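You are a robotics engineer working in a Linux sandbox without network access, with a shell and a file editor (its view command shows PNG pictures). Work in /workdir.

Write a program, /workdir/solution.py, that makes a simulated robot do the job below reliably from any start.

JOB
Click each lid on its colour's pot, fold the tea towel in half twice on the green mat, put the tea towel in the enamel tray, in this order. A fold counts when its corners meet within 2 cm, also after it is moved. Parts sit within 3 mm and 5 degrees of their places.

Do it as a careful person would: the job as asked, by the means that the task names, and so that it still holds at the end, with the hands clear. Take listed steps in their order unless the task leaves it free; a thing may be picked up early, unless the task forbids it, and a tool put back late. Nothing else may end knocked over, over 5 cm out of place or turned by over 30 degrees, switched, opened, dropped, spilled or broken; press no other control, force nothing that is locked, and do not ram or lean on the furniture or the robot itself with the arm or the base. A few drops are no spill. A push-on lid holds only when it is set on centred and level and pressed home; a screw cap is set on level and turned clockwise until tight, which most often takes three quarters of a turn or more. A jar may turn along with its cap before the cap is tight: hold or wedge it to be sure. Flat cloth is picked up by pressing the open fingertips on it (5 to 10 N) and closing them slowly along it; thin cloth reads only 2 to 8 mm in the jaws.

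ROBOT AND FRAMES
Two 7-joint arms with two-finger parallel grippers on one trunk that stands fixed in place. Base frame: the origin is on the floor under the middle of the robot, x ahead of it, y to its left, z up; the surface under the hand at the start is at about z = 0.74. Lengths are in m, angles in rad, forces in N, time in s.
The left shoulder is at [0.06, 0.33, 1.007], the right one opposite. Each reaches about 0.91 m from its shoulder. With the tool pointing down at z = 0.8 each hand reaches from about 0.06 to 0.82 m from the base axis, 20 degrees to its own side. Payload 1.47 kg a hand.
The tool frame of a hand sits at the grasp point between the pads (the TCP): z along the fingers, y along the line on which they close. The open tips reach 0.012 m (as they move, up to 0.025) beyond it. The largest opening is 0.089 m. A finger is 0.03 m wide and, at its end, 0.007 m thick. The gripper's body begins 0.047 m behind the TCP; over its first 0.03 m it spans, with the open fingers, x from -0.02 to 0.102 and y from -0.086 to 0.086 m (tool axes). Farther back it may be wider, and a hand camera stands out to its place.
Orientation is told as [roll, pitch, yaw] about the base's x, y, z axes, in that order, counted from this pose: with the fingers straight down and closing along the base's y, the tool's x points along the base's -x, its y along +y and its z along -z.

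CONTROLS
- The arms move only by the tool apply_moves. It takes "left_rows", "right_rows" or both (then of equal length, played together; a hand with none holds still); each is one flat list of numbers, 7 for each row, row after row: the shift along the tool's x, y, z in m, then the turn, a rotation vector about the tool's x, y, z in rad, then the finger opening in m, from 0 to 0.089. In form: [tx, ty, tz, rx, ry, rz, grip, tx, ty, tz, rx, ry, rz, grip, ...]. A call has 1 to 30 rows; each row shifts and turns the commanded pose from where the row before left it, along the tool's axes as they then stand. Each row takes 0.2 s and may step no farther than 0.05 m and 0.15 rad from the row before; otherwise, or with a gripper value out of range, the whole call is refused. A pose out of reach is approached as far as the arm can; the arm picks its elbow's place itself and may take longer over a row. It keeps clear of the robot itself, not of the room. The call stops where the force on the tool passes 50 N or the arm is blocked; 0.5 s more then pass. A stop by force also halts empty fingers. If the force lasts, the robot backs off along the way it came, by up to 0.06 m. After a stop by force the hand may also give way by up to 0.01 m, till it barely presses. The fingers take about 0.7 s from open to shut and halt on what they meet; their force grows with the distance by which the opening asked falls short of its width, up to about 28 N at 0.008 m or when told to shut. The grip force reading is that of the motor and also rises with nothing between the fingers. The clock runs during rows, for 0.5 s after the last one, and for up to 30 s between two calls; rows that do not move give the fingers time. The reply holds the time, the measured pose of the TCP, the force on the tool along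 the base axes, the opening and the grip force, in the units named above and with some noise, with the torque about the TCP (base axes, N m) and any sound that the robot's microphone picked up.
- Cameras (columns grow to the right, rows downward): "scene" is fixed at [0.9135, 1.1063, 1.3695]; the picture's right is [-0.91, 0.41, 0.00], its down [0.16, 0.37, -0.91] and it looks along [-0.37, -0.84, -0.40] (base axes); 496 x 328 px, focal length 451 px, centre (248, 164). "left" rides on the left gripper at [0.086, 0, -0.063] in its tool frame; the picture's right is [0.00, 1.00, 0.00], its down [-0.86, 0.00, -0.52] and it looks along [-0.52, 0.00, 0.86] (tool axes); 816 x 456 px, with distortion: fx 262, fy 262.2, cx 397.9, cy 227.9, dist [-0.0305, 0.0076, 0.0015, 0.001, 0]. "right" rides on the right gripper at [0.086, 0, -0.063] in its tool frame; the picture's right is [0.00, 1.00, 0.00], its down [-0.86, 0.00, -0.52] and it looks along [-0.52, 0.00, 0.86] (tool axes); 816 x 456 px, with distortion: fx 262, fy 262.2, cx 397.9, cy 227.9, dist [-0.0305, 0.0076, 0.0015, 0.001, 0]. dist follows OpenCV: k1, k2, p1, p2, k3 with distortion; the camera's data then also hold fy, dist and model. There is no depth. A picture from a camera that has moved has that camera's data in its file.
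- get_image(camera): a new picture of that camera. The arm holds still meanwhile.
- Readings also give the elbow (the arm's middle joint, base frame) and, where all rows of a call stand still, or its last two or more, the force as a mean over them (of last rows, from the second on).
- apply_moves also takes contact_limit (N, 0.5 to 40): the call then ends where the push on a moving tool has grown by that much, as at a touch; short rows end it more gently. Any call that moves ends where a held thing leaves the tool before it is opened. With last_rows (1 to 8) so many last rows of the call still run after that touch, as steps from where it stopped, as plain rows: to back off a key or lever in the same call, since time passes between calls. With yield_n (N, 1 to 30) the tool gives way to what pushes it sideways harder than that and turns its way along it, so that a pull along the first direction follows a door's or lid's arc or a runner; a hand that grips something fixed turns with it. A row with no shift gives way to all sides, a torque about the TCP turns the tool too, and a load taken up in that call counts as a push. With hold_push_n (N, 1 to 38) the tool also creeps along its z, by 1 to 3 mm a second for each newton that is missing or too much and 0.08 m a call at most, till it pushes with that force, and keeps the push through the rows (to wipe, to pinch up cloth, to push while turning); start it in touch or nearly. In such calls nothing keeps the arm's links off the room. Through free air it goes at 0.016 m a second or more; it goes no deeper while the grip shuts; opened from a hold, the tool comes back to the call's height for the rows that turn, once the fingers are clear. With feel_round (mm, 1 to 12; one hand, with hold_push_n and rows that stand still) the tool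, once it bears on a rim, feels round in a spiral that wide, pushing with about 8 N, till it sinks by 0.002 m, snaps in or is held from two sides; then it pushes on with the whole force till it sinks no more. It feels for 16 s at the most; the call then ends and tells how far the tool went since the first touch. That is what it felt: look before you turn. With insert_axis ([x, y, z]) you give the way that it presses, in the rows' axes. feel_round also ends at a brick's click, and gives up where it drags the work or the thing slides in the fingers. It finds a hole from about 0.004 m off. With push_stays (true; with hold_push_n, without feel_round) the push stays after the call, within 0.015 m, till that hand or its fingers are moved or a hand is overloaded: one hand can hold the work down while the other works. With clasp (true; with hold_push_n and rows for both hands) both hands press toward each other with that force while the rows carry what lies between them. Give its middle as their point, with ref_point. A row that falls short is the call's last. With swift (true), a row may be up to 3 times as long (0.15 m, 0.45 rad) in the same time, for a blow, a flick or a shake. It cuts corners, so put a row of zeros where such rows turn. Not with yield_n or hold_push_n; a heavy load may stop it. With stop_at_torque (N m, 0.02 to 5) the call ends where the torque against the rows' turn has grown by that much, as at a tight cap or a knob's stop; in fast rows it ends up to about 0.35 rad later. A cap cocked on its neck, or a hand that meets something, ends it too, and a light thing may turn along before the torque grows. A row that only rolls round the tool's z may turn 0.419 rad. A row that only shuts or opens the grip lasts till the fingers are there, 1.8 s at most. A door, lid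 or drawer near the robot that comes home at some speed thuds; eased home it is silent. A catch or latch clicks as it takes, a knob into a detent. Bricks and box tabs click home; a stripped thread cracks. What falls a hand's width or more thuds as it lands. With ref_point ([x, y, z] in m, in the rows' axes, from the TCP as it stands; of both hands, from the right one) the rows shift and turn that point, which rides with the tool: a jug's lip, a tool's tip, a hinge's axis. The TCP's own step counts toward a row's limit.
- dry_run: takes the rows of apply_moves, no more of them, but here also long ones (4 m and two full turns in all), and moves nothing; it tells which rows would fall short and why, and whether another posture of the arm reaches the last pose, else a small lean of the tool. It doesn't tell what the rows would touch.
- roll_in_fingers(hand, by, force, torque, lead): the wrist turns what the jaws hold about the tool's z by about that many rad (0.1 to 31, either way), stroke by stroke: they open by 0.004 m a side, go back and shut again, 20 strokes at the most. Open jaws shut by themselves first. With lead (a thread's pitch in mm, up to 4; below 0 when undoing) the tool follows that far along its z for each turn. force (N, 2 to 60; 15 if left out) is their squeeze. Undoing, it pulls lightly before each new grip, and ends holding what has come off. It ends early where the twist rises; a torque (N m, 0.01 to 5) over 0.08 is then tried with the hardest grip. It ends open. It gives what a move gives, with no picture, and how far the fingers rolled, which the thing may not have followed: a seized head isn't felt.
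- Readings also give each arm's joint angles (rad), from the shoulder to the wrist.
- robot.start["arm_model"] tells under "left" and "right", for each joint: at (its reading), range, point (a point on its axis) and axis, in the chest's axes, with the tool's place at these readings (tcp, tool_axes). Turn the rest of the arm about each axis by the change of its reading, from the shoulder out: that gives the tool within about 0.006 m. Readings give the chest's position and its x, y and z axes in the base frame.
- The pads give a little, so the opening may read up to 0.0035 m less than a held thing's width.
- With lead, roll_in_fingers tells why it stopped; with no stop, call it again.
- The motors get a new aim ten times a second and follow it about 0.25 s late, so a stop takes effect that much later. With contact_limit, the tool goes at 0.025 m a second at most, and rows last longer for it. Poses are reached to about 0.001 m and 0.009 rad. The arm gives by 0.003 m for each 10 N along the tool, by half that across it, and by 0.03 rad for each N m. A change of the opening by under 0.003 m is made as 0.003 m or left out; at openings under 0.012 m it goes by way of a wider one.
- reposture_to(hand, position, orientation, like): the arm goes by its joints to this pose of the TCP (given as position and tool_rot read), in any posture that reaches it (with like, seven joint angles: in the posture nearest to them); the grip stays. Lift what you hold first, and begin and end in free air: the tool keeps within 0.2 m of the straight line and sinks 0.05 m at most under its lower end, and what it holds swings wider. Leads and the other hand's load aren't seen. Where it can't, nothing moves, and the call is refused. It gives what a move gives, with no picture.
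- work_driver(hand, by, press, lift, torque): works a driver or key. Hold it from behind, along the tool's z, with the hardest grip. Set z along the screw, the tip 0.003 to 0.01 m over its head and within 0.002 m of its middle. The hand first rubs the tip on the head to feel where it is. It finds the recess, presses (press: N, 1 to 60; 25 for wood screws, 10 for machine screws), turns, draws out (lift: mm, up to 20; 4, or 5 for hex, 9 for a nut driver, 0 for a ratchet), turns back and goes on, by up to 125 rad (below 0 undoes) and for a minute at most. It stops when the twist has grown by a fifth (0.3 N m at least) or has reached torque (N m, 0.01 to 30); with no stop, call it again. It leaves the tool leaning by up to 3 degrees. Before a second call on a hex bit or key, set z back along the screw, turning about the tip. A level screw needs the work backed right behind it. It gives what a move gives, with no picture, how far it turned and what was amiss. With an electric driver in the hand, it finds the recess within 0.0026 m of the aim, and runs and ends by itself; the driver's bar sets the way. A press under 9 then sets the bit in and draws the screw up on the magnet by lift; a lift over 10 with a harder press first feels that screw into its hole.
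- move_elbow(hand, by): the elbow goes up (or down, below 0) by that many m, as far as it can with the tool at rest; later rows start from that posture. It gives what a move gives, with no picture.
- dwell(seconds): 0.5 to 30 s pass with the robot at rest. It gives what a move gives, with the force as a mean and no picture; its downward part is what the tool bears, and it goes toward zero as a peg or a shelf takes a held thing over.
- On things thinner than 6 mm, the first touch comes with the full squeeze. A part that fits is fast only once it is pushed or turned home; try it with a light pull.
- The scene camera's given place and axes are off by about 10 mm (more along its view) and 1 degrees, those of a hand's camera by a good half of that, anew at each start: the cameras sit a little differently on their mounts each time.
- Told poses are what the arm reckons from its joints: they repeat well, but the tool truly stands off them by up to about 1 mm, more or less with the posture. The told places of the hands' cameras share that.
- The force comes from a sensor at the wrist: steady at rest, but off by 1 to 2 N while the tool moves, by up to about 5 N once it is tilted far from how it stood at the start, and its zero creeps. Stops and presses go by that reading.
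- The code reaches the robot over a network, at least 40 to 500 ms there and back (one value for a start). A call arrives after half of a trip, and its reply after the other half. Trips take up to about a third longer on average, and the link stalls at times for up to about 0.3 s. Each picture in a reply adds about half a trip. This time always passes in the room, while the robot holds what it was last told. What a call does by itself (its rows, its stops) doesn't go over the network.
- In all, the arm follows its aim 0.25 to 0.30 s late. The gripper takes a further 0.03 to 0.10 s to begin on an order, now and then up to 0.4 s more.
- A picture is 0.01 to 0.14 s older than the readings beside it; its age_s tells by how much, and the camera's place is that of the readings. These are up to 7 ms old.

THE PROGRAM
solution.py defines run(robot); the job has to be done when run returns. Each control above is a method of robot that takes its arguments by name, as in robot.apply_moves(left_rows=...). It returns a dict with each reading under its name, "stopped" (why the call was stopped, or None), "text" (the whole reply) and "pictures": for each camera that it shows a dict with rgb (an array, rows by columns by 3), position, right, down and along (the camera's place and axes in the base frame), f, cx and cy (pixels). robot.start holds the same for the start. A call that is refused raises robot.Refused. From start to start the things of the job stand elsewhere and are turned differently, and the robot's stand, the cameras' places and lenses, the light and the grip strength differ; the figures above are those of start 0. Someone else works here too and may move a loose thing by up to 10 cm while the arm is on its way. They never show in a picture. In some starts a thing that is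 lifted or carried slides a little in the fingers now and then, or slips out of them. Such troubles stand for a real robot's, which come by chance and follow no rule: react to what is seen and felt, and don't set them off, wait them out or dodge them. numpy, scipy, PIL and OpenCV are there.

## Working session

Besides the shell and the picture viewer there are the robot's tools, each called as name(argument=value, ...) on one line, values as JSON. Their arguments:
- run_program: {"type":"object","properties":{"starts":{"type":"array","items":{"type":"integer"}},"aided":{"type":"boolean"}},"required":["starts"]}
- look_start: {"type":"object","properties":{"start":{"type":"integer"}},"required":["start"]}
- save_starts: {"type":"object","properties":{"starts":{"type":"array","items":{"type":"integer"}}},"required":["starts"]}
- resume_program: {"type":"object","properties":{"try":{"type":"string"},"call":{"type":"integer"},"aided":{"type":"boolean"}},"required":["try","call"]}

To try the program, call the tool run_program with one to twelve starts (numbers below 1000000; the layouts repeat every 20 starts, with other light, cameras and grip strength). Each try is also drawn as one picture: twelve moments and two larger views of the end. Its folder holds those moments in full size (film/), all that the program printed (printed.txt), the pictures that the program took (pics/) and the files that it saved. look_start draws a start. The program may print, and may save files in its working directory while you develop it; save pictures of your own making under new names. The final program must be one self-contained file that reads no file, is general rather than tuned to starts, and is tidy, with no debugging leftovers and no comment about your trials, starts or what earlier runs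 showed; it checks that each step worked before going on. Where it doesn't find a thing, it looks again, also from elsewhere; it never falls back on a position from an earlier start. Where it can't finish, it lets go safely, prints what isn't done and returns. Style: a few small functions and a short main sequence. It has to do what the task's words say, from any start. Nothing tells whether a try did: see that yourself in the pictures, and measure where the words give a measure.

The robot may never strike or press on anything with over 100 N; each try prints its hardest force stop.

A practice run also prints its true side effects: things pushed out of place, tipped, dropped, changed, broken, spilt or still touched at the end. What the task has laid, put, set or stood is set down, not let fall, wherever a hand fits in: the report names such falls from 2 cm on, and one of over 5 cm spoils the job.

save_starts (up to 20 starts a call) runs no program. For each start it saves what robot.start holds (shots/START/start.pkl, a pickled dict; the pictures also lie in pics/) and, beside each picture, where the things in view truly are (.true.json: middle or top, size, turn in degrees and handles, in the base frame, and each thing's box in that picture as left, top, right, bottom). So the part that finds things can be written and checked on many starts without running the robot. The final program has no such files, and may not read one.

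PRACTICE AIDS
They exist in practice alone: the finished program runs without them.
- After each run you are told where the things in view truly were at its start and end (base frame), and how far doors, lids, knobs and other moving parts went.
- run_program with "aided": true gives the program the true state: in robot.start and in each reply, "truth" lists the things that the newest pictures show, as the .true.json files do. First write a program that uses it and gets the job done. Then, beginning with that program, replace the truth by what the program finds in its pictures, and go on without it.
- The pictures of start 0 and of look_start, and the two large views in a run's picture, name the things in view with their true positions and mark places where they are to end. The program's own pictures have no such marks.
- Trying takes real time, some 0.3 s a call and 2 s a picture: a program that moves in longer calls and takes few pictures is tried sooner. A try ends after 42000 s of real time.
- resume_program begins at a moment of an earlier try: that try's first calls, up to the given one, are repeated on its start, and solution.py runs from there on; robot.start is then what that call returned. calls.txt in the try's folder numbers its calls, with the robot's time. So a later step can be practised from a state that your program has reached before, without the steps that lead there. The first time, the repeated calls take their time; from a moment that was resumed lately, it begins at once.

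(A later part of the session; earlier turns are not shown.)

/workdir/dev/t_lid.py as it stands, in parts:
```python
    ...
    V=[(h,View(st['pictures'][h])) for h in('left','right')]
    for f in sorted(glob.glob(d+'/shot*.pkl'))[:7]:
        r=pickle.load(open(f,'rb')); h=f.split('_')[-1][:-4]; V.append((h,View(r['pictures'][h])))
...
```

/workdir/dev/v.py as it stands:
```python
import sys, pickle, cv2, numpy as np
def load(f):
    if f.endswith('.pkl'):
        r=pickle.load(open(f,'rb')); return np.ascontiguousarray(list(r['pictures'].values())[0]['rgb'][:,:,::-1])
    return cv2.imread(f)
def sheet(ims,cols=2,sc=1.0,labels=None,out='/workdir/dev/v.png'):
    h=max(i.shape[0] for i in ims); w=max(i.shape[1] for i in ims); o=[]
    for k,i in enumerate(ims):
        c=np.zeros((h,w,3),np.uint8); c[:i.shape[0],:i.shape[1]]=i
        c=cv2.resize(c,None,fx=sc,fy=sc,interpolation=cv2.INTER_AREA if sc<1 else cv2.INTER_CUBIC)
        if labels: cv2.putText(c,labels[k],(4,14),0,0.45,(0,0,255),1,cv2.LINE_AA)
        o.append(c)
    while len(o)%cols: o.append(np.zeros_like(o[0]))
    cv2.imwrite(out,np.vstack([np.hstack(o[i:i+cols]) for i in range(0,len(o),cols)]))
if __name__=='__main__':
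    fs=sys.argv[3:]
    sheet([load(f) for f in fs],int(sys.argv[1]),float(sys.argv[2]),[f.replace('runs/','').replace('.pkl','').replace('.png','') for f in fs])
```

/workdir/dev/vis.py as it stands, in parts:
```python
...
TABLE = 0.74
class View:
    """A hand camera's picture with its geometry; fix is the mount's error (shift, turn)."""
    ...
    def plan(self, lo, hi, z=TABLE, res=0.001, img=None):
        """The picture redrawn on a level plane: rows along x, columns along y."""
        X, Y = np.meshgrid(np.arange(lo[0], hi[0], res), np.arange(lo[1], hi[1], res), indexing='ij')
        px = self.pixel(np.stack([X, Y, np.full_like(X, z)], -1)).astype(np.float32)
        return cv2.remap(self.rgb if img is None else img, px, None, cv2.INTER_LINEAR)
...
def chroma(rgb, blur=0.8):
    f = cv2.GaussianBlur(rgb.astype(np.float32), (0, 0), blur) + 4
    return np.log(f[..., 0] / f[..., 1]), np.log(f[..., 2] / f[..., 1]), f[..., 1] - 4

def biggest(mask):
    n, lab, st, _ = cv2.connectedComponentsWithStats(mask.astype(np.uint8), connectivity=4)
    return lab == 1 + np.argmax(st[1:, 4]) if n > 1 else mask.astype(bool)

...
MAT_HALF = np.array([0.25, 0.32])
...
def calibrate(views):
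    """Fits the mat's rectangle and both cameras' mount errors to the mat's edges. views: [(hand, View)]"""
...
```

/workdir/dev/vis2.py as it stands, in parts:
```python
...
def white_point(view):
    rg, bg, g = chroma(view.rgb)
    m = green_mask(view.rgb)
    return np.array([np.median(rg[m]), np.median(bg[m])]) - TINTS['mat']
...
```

View /workdir/dev/v.png

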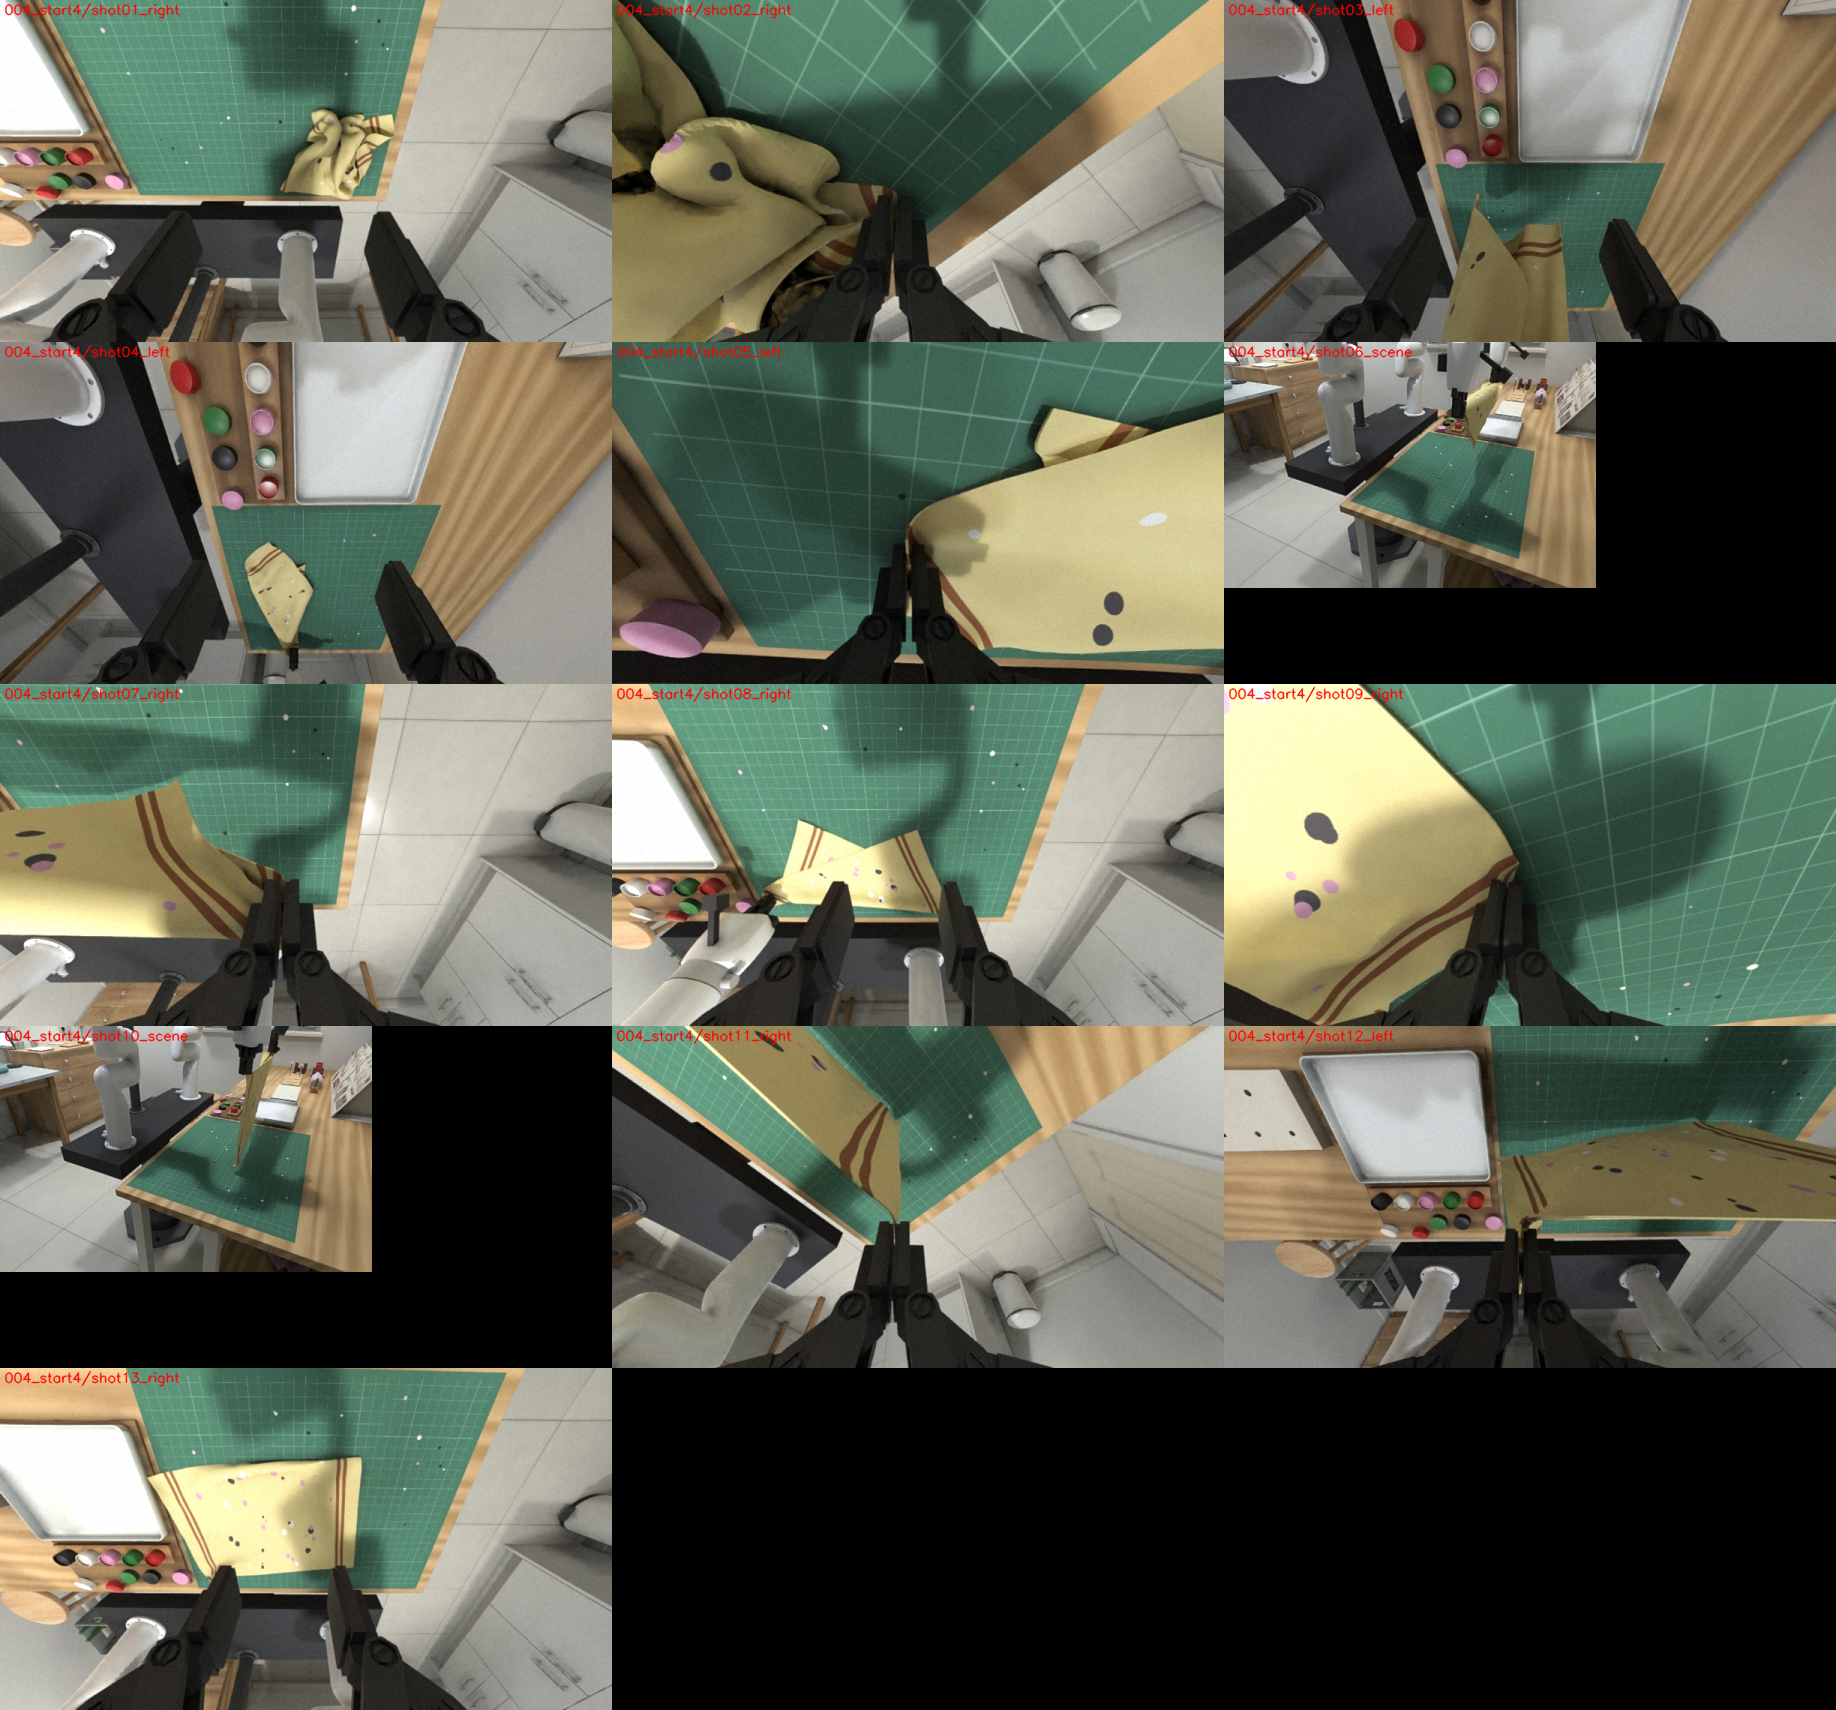

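```bash
cd /workdir && python3 - <<'E'
import pickle,json,numpy as np
for s in range(20):
    st=pickle.load(open(f'shots/{s}/start.pkl','rb'))
    T=sum([json.load(open(f'shots/{s}/pics/000_{c}.true.json')) if isinstance(json.load(open(f'shots/{s}/pics/000_{c}.true.json')),list) else json.load(open(f'shots/{s}/pics/000_{c}.true.json')).get('things',[]) for c in ('scene','right','left')],[])
    m=[t for t in T if t['name']=='green mat']; w=[t for t in T if t['name']=='tea towel']
    print(s,st['left_position'],m[0]['top'] if m else None, (np.array(w[0]['own_corners'])-[*m[0]['top'][:2],0]).round(2).tolist() if w and m else None)
E
grep -h "span\|tail\|towel" runs/004_start14/log.txt runs/004_start3/log.txt | cut -c1-200
```

```text
0 [0.3995, 0.2334, 1.0815] [0.5, -0.22, 0.74] [[-0.09, -0.09, 0.74], [-0.08, -0.26, 0.74], [-0.11, -0.13, 0.8], [-0.19, -0.01, 0.74]]
1 [0.3966, 0.2377, 1.0445] [0.6, -0.22, 0.74] [[-0.13, -0.11, 0.74], [-0.05, -0.27, 0.74], [-0.08, -0.19, 0.8], [-0.24, -0.06, 0.74]]
2 [0.4572, 0.2495, 1.0496] [0.5, -0.27, 0.74] [[-0.1, -0.14, 0.74], [-0.01, -0.29, 0.75], [-0.08, -0.23, 0.78], [-0.26, -0.1, 0.74]]
3 [0.4352, 0.3155, 1.0499] [0.55, -0.22, 0.74] [[-0.13, -0.16, 0.74], [-0.04, -0.29, 0.74], [-0.09, -0.23, 0.79], [-0.25, -0.09, 0.74]]
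4 [0.4562, 0.2776, 1.0124] [0.5, -0.22, 0.74] [[-0.11, -0.15, 0.74], [-0.03, -0.31, 0.74], [-0.08, -0.23, 0.8], [-0.23, -0.09, 0.74]]
5 [0.4135, 0.3384, 1.0491] [0.55, -0.17, 0.74] [[-0.15, -0.13, 0.74], [-0.07, -0.28, 0.74], [-0.12, -0.23, 0.79], [-0.25, -0.07, 0.74]]
6 [0.0917, 0.7295, 1.0743] [0.5, -0.12, 0.74] [[-0.13, -0.14, 0.74], [-0.04, -0.28, 0.74], [-0.11, -0.22, 0.8], [-0.26, -0.12, 0.74]]
7 [0.4001, 0.232, 1.0704] [0.65, -0.17, 0.74] [[-0.1, -0.17, 0.74], [-0.05, -0.33, 0.74], [-0.1, -0.26, 0.78], [-0.21, -0.1, 0.74]]
8 [0.3034, 0.648, 1.0462] [0.5, -0.22, 0.74] [[-0.12, -0.11, 0.74], [-0.05, -0.27, 0.74], [-0.13, -0.22, 0.81], [-0.23, -0.07, 0.74]]
9 [0.4528, 0.0968, 1.0383] [0.6, -0.32, 0.74] [[-0.1, -0.14, 0.74], [-0.07, -0.32, 0.74], [-0.1, -0.25, 0.79], [-0.19, -0.06, 0.74]]
10 [0.4502, 0.3898, 1.0209] [0.65, -0.17, 0.74] [[-0.14, -0.13, 0.74], [-0.06, -0.28, 0.74], [-0.12, -0.2, 0.79], [-0.23, -0.08, 0.74]]
11 [0.4894, 0.4513, 1.0663] [0.55, -0.12, 0.74] [[-0.1, -0.13, 0.74], [-0.07, -0.31, 0.74], [-0.16, -0.31, 0.75], [-0.21, -0.06, 0.74]]
12 [0.4302, 0.3161, 1.0252] [0.5, -0.22, 0.74] [[-0.13, -0.15, 0.74], [-0.06, -0.31, 0.75], [-0.11, -0.23, 0.8], [-0.24, -0.08, 0.74]]
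13 [0.4688, 0.3631, 1.0074] [0.5, -0.22, 0.74] [[-0.1, -0.09, 0.74], [-0.06, -0.27, 0.74], [-0.1, -0.21, 0.8], [-0.2, -0.03, 0.74]]
14 [0.3976, 0.2377, 1.0958] [0.75, -0.17, 0.74] [[-0.11, -0.11, 0.74], [-0.02, -0.25, 0.74], [-0.07, -0.2, 0.8], [-0.24, -0.06, 0.74]]
15 [0.3865, 0.2542, 1.0545] [0.55, -0.22, 0.74] [[-0.13, -0.14, 0.74], [-0.04, -0.28, 0.74], [-0.09, -0.23, 0.79], [-0.23, -0.07, 0.74]]
16 [0.4539, 0.448, 1.0268] [0.55, -0.17, 0.74] [[-0.11, -0.16, 0.74], [-0.08, -0.33, 0.75], [-0.1, -0.24, 0.8], [-0.2, -0.07, 0.74]]
17 [0.2901, 0.6577, 0.9994] [0.45, -0.22, 0.74] [[-0.13, -0.14, 0.74], [0.0, -0.25, 0.74], [-0.08, -0.2, 0.79], [-0.24, -0.13, 0.74]]
18 [0.4401, 0.4484, 1.0884] [0.5, -0.12, 0.74] [[-0.14, -0.12, 0.75], [-0.05, -0.25, 0.74], [-0.11, -0.19, 0.8], [-0.24, -0.06, 0.74]]
19 [0.4301, 0.3166, 1.0471] [0.5, -0.22, 0.74] [[-0.11, -0.17, 0.75], [-0.03, -0.31, 0.74], [-0.07, -0.25, 0.78], [-0.21, -0.1, 0.74]]
  towel [[0.641, -0.278, 0.741], [0.734, -0.42, 0.744], [0.678, -0.372, 0.801], [0.515, -0.228, 0.741]] 0.802 0.3
  towel [[0.643, -0.28, 0.741], [0.717, -0.408, 0.741], [0.693, -0.391, 0.781], [0.513, -0.22, 0.741]] 0.799 0.33
  towel [[0.679, 0.162, 0.914], [0.658, 0.083, 1.281], [0.71, 0.09, 1.056], [0.602, 0.105, 0.8]] 1.297 0.11
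  towel [[0.778, -0.059, 0.745], [0.639, -0.41, 0.772], [0.682, -0.186, 0.744], [0.499, -0.001, 0.741]] 0.793 0.51
tail 3 0.4373131601038322
  towel [[0.778, -0.059, 0.745], [0.638, -0.411, 0.772], [0.682, -0.185, 0.744], [0.512, -0.024, 0.74]] 0.793 0.5
span 0.40941262804168604
  towel [[0.789, -0.021, 0.809], [0.741, -0.346, 1.023], [0.787, -0.177, 0.868], [0.749, 0.105, 1.017]] 1.043 0.22
  towel [[0.787, -0.021, 0.81], [0.741, -0.346, 1.023], [0.79, -0.177, 0.868], [0.749, 0.105, 1.017]] 1.044 0.22
span 0.4372
  towel [[0.776, -0.025, 0.745], [0.461, -0.294, 0.722], [0.709, -0.177, 0.749], [0.541, 0.112, 0.755]] 0.786 0.52
  towel [[0.782, -0.02, 0.745], [0.47, -0.307, 0.741], [0.689, -0.169, 0.742], [0.541, 0.112, 0.755]] 0.786 0.52
span 0.31003320789876687
  towel [[0.771, 0.173, 0.849], [0.693, -0.228, 0.796], [0.747, -0.224, 1.073], [0.753, 0.102, 1.071]] 1.097 0.13
  towel [[0.774, 0.165, 0.846], [0.7, -0.231, 0.796], [0.747, -0.224, 1.073], [0.753, 0.102, 1.071]] 1.097 0.14
  towel [[0.768, 0.167, 0.847], [0.698, -0.231, 0.796], [0.747, -0.225, 1.073], [0.753, 0.102, 1.071]] 1.097 0.13
span 0.3181
  towel [[0.794, 0.168, 0.766], [0.792, -0.255, 0.741], [0.549, -0.231, 0.743], [0.527, 0.113, 0.745]] 0.772 0.8
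  towel [[0.416, -0.376, 0.741], [0.51, -0.512, 0.744], [0.457, -0.446, 0.791], [0.299, -0.308, 0.741]] 0.799 0.28
  towel [[0.416, -0.376, 0.741], [0.496, -0.505, 0.741], [0.454, -0.483, 0.802], [0.299, -0.308, 0.741]] 0.802 0.28
  towel [[0.477, 0.027, 0.878], [0.439, 0.026, 1.27], [0.398, 0.019, 1.053], [0.355, 0.058, 0.81]] 1.293 0.13
  towel [[0.454, -0.087, 0.741], [0.427, -0.464, 0.766], [0.409, -0.277, 0.749], [0.382, -0.008, 0.741]] 0.793 0.43
tail 3 0.4605422564759937
  towel [[0.455, -0.082, 0.741], [0.428, -0.463, 0.766], [0.411, -0.275, 0.748], [0.382, -0.03, 0.74]] 0.793 0.43
span 0.43251614998748894
  towel [[0.486, -0.09, 0.804], [0.529, -0.43, 1.014], [0.542, -0.283, 0.838], [0.535, 0.054, 1.014]] 1.041 0.26
  towel [[0.489, -0.089, 0.804], [0.529, -0.43, 1.014], [0.541, -0.282, 0.838], [0.535, 0.054, 1.014]] 1.041 0.26
span 0.47009999999999996
  towel [[0.514, -0.07, 0.743], [0.268, -0.39, 0.725], [0.504, -0.296, 0.741], [0.338, 0.057, 0.753]] 0.776 0.52
  towel [[0.514, -0.07, 0.743], [0.271, -0.384, 0.73], [0.486, -0.284, 0.746], [0.337, 0.056, 0.753]] 0.776 0.53
span 0.36750651694901965
  towel [[0.426, 0.048, 0.826], [0.506, -0.337, 0.801], [0.541, -0.322, 1.077], [0.535, 0.053, 1.068]] 1.09 0.2
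  towel [[0.427, 0.045, 0.825], [0.518, -0.337, 0.8], [0.541, -0.322, 1.077], [0.535, 0.054, 1.068]] 1.09 0.19
  towel [[0.42, 0.038, 0.828], [0.528, -0.337, 0.8], [0.541, -0.322, 1.077], [0.535, 0.054, 1.068]] 1.09 0.2
span 0.36669999999999997
  towel [[0.488, 0.02, 0.741], [0.598, -0.326, 0.741], [0.372, -0.334, 0.743], [0.337, 0.069, 0.742]] 0.769 0.74
```

```bash
cd /workdir && cat > dev/t_tow.py <<'E'
import sys,glob,pickle; sys.path.insert(0,'dev')
from vis2 import *
from v import sheet
ims=[]
for f in ['004_start4/shot13_right','004_start14/shot13_right','004_start3/shot13_right','004_start3/shot08_right','004_start14/shot04_left','004_start0/shot01_right']:
    r=pickle.load(open(f'runs/{f}.pkl','rb')); v=View(list(r['pictures'].values())[0])
    w=white_point(v); rg,bg,g=chroma(v.rgb); rg-=w[0]; bg-=w[1]
    H=np.histogram2d(bg.ravel(),rg.ravel(),bins=(228,408),range=((-1.2,0.4),(-0.9,1.1)))[0]
    H=cv2.applyColorMap((np.clip(np.log1p(H)/7,0,1)*255).astype(np.uint8),cv2.COLORMAP_INFERNO)
    H=cv2.resize(H,(816,456))
    for a in np.arange(-0.8,1.1,0.2): x=int((a+0.9)/2*816); cv2.line(H,(x,0),(x,456),(70,70,70),1); cv2.putText(H,'%.1f'%a,(x,450),0,0.4,(255,255,255))
    for b in np.arange(-1.0,0.4,0.2): y=int((b+1.2)/1.6*456); cv2.line(H,(0,y),(816,y),(70,70,70),1); cv2.putText(H,'%.1f'%b,(0,y),0,0.4,(255,255,255))
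    ims+=[np.ascontiguousarray(v.rgb[:,:,::-1]),H]
sheet(ims,4,0.6)
E
python3 dev/t_tow.py
```

```text
(no output)
```

View /workdir/dev/v.png

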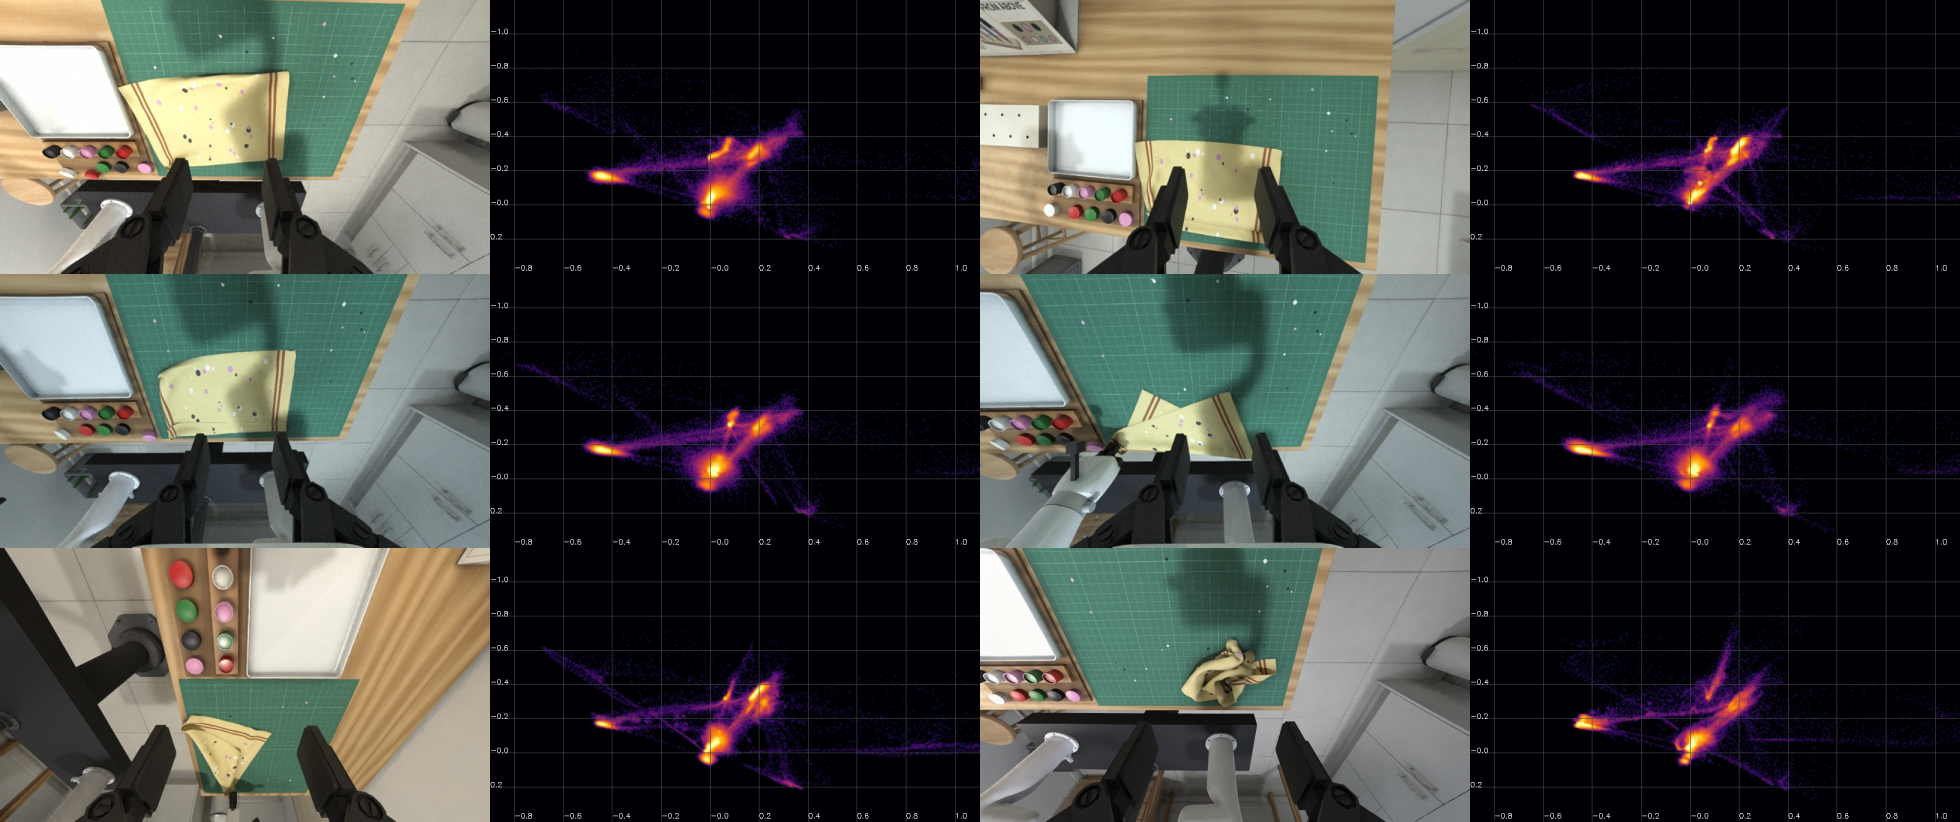

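```bash
cd /workdir && cat > dev/vis3.py <<'E'
from vis2 import *
RES = 0.002
def towel_mask(view):
    rg, bg, g = chroma(view.rgb)
    white = white_point(view)
    rg, bg = rg - white[0], bg - white[1]
    yellow = ((bg < -0.22) & (rg > -0.12) & (rg < -0.41 * bg) & (g > 20)).astype(np.uint8)
    yellow = cv2.morphologyEx(yellow, cv2.MORPH_OPEN, np.ones((3, 3)))
    return yellow, ((rg > -0.15) & (g > 12)).astype(np.uint8), ((rg > 0.25) & (bg < -0.2)).astype(np.uint8)
def ball(r):
    return cv2.getStructuringElement(cv2.MORPH_ELLIPSE, (2 * int(r / RES) + 1,) * 2)
def towel_outline(view, mat, z=TABLE + 0.003):
    lo, hi = mat - MAT_HALF - 0.1, mat + MAT_HALF + 0.1
    yellow, other, brown = [view.plan(lo, hi, z, RES, m * 255) > 127 for m in towel_mask(view)]
    on_mat = np.zeros_like(other); k = int(0.108 / RES); on_mat[k:-k, k:-k] = True
    body = biggest(cv2.morphologyEx(yellow.astype(np.uint8), cv2.MORPH_CLOSE, ball(0.012)))
    near = cv2.dilate(body.astype(np.uint8), ball(0.04)) > 0
    mask = (near & other & on_mat) | (body & other & ~on_mat) | (body & yellow)
    mask = biggest(cv2.morphologyEx(cv2.morphologyEx(mask.astype(np.uint8), cv2.MORPH_CLOSE, ball(0.002)), cv2.MORPH_OPEN, ball(0.002)))
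    cs = cv2.findContours(mask.astype(np.uint8), cv2.RETR_EXTERNAL, cv2.CHAIN_APPROX_NONE)[0]
    if not cs: return None
    c = lo + max(cs, key=len)[:, 0, ::-1] * RES
    c = np.vstack([c, c[:1]])
    c = (c + np.roll(c, 1, 0) + np.roll(c, -1, 0)) / 3
    s = np.r_[0, np.cumsum(np.linalg.norm(np.diff(c, axis=0), axis=1))]
    t = np.arange(0, s[-1], RES)
    out = np.c_[np.interp(t, s, c[:, 0]), np.interp(t, s, c[:, 1])]
    if area(out) < 0: out = out[::-1]
    return out, lo + np.argwhere(brown & mask) * RES
def area(c):
    return cv2.contourArea(c.astype(np.float32), True)
def unit(v):
    v = np.asarray(v, float)
    return v / np.maximum(np.linalg.norm(v, axis=-1, keepdims=True), 1e-9)
def tips(c, stripes):
    """(place, inward direction, how much it looks like a true corner) for each point of the outline that juts out."""
    def opening(a, b):
        fwd, back = unit(np.roll(c, -b, 0) - np.roll(c, -a, 0)), unit(np.roll(c, b, 0) - np.roll(c, a, 0))
        return np.arctan2(fwd[:, 0] * back[:, 1] - fwd[:, 1] * back[:, 0], (fwd * back).sum(1)) % (2 * np.pi), fwd
    sharp = opening(0, 6)[0]; close, fwd = opening(2, 12); wide = opening(10, 26)[0]
    jut = opening(0, 12)[0]
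    out = []
    for i in np.flatnonzero((jut < 2.3) & (jut == np.min([np.roll(jut, k) for k in range(-14, 15)], 0))):
        flaw = abs(close[i] - np.pi / 2) + 0.6 * min(abs(wide[i] - np.pi / 2), 0.8) + max(sharp[i] - 1.8, 0)
        striped = (np.linalg.norm(stripes - c[i], axis=1) < 0.055).sum() > 12
        inward = unit(unit(c[(i + 15) % len(c)] - c[i]) + unit(c[i - 15] - c[i]))
        out.append((c[i], inward, np.exp(-1.5 * flaw) * (1 if striped else 0.3)))
    return out
E
cat > dev/t_tow2.py <<'E'
import sys,glob,pickle,time; sys.path.insert(0,'dev')
from vis3 import *
from v import sheet
def draw(v,mat,T=None,label=''):
    lo,hi=mat-MAT_HALF-0.08,mat+MAT_HALF+0.08
    im=np.ascontiguousarray(v.plan(lo,hi,0.743,0.0015)[:,:,::-1])
    px=lambda p:tuple(int(round(a)) for a in ((np.array(p[:2])-lo)/0.0015)[::-1])
    o=towel_outline(v,mat)
    tx=[]
    if o:
        c,st=o
        cv2.polylines(im,[np.array([px(p) for p in c])],True,(255,0,0),1)
        for p,d,q in tips(c,st):
            cv2.line(im,px(p),px(p+0.03*d),(0,0,255),2); tx.append((p,'%.2f'%q))
        label+=' A%.2f'%(area(c)/0.1275)
    if T:
        for p in T['own_corners']: cv2.circle(im,px(p),4,(255,0,255),1)
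    im=np.ascontiguousarray(im[::-1,::-1]); H,W=im.shape[:2]
    for p,t in tx: a=px(p); cv2.putText(im,t,(W-a[0]+4,H-a[1]-4),0,0.5,(255,255,255),1,cv2.LINE_AA)
    cv2.putText(im,label,(4,16),0,0.5,(0,0,255),1,cv2.LINE_AA)
    return im
if __name__=='__main__':
  ims=[]
  for s in (4,14,3,0,5,16):
    d=f'runs/004_start{s}'; st=pickle.load(open(f'shots/{s}/start.pkl','rb'))
    fs=sorted(glob.glob(d+'/shot*.pkl')); R=[pickle.load(open(f,'rb')) for f in fs]
    V=[(h,View(st['pictures'][h])) for h in('left','right')]
    sel=[]
    for f,r in zip(fs,R):
        h=f.split('_')[-1][:-4]
        if f[-16:].split('shot')[1][:2] in('01','04','08','13'): V.append((h,View(r['pictures'][h]))); sel.append((f,r,V[-1][1]))
    x,_=calibrate(V)
    for f,r,v in sel: ims.append(draw(v,x[12:14],[t for t in r['truth'] if t['name']=='tea towel'][0],f[9:-4]))
  sheet(ims[:20],4,0.85)
E
time python3 dev/t_tow2.py
```

```text
real	0m4.308s
user	0m5.917s
sys	0m0.560s
```

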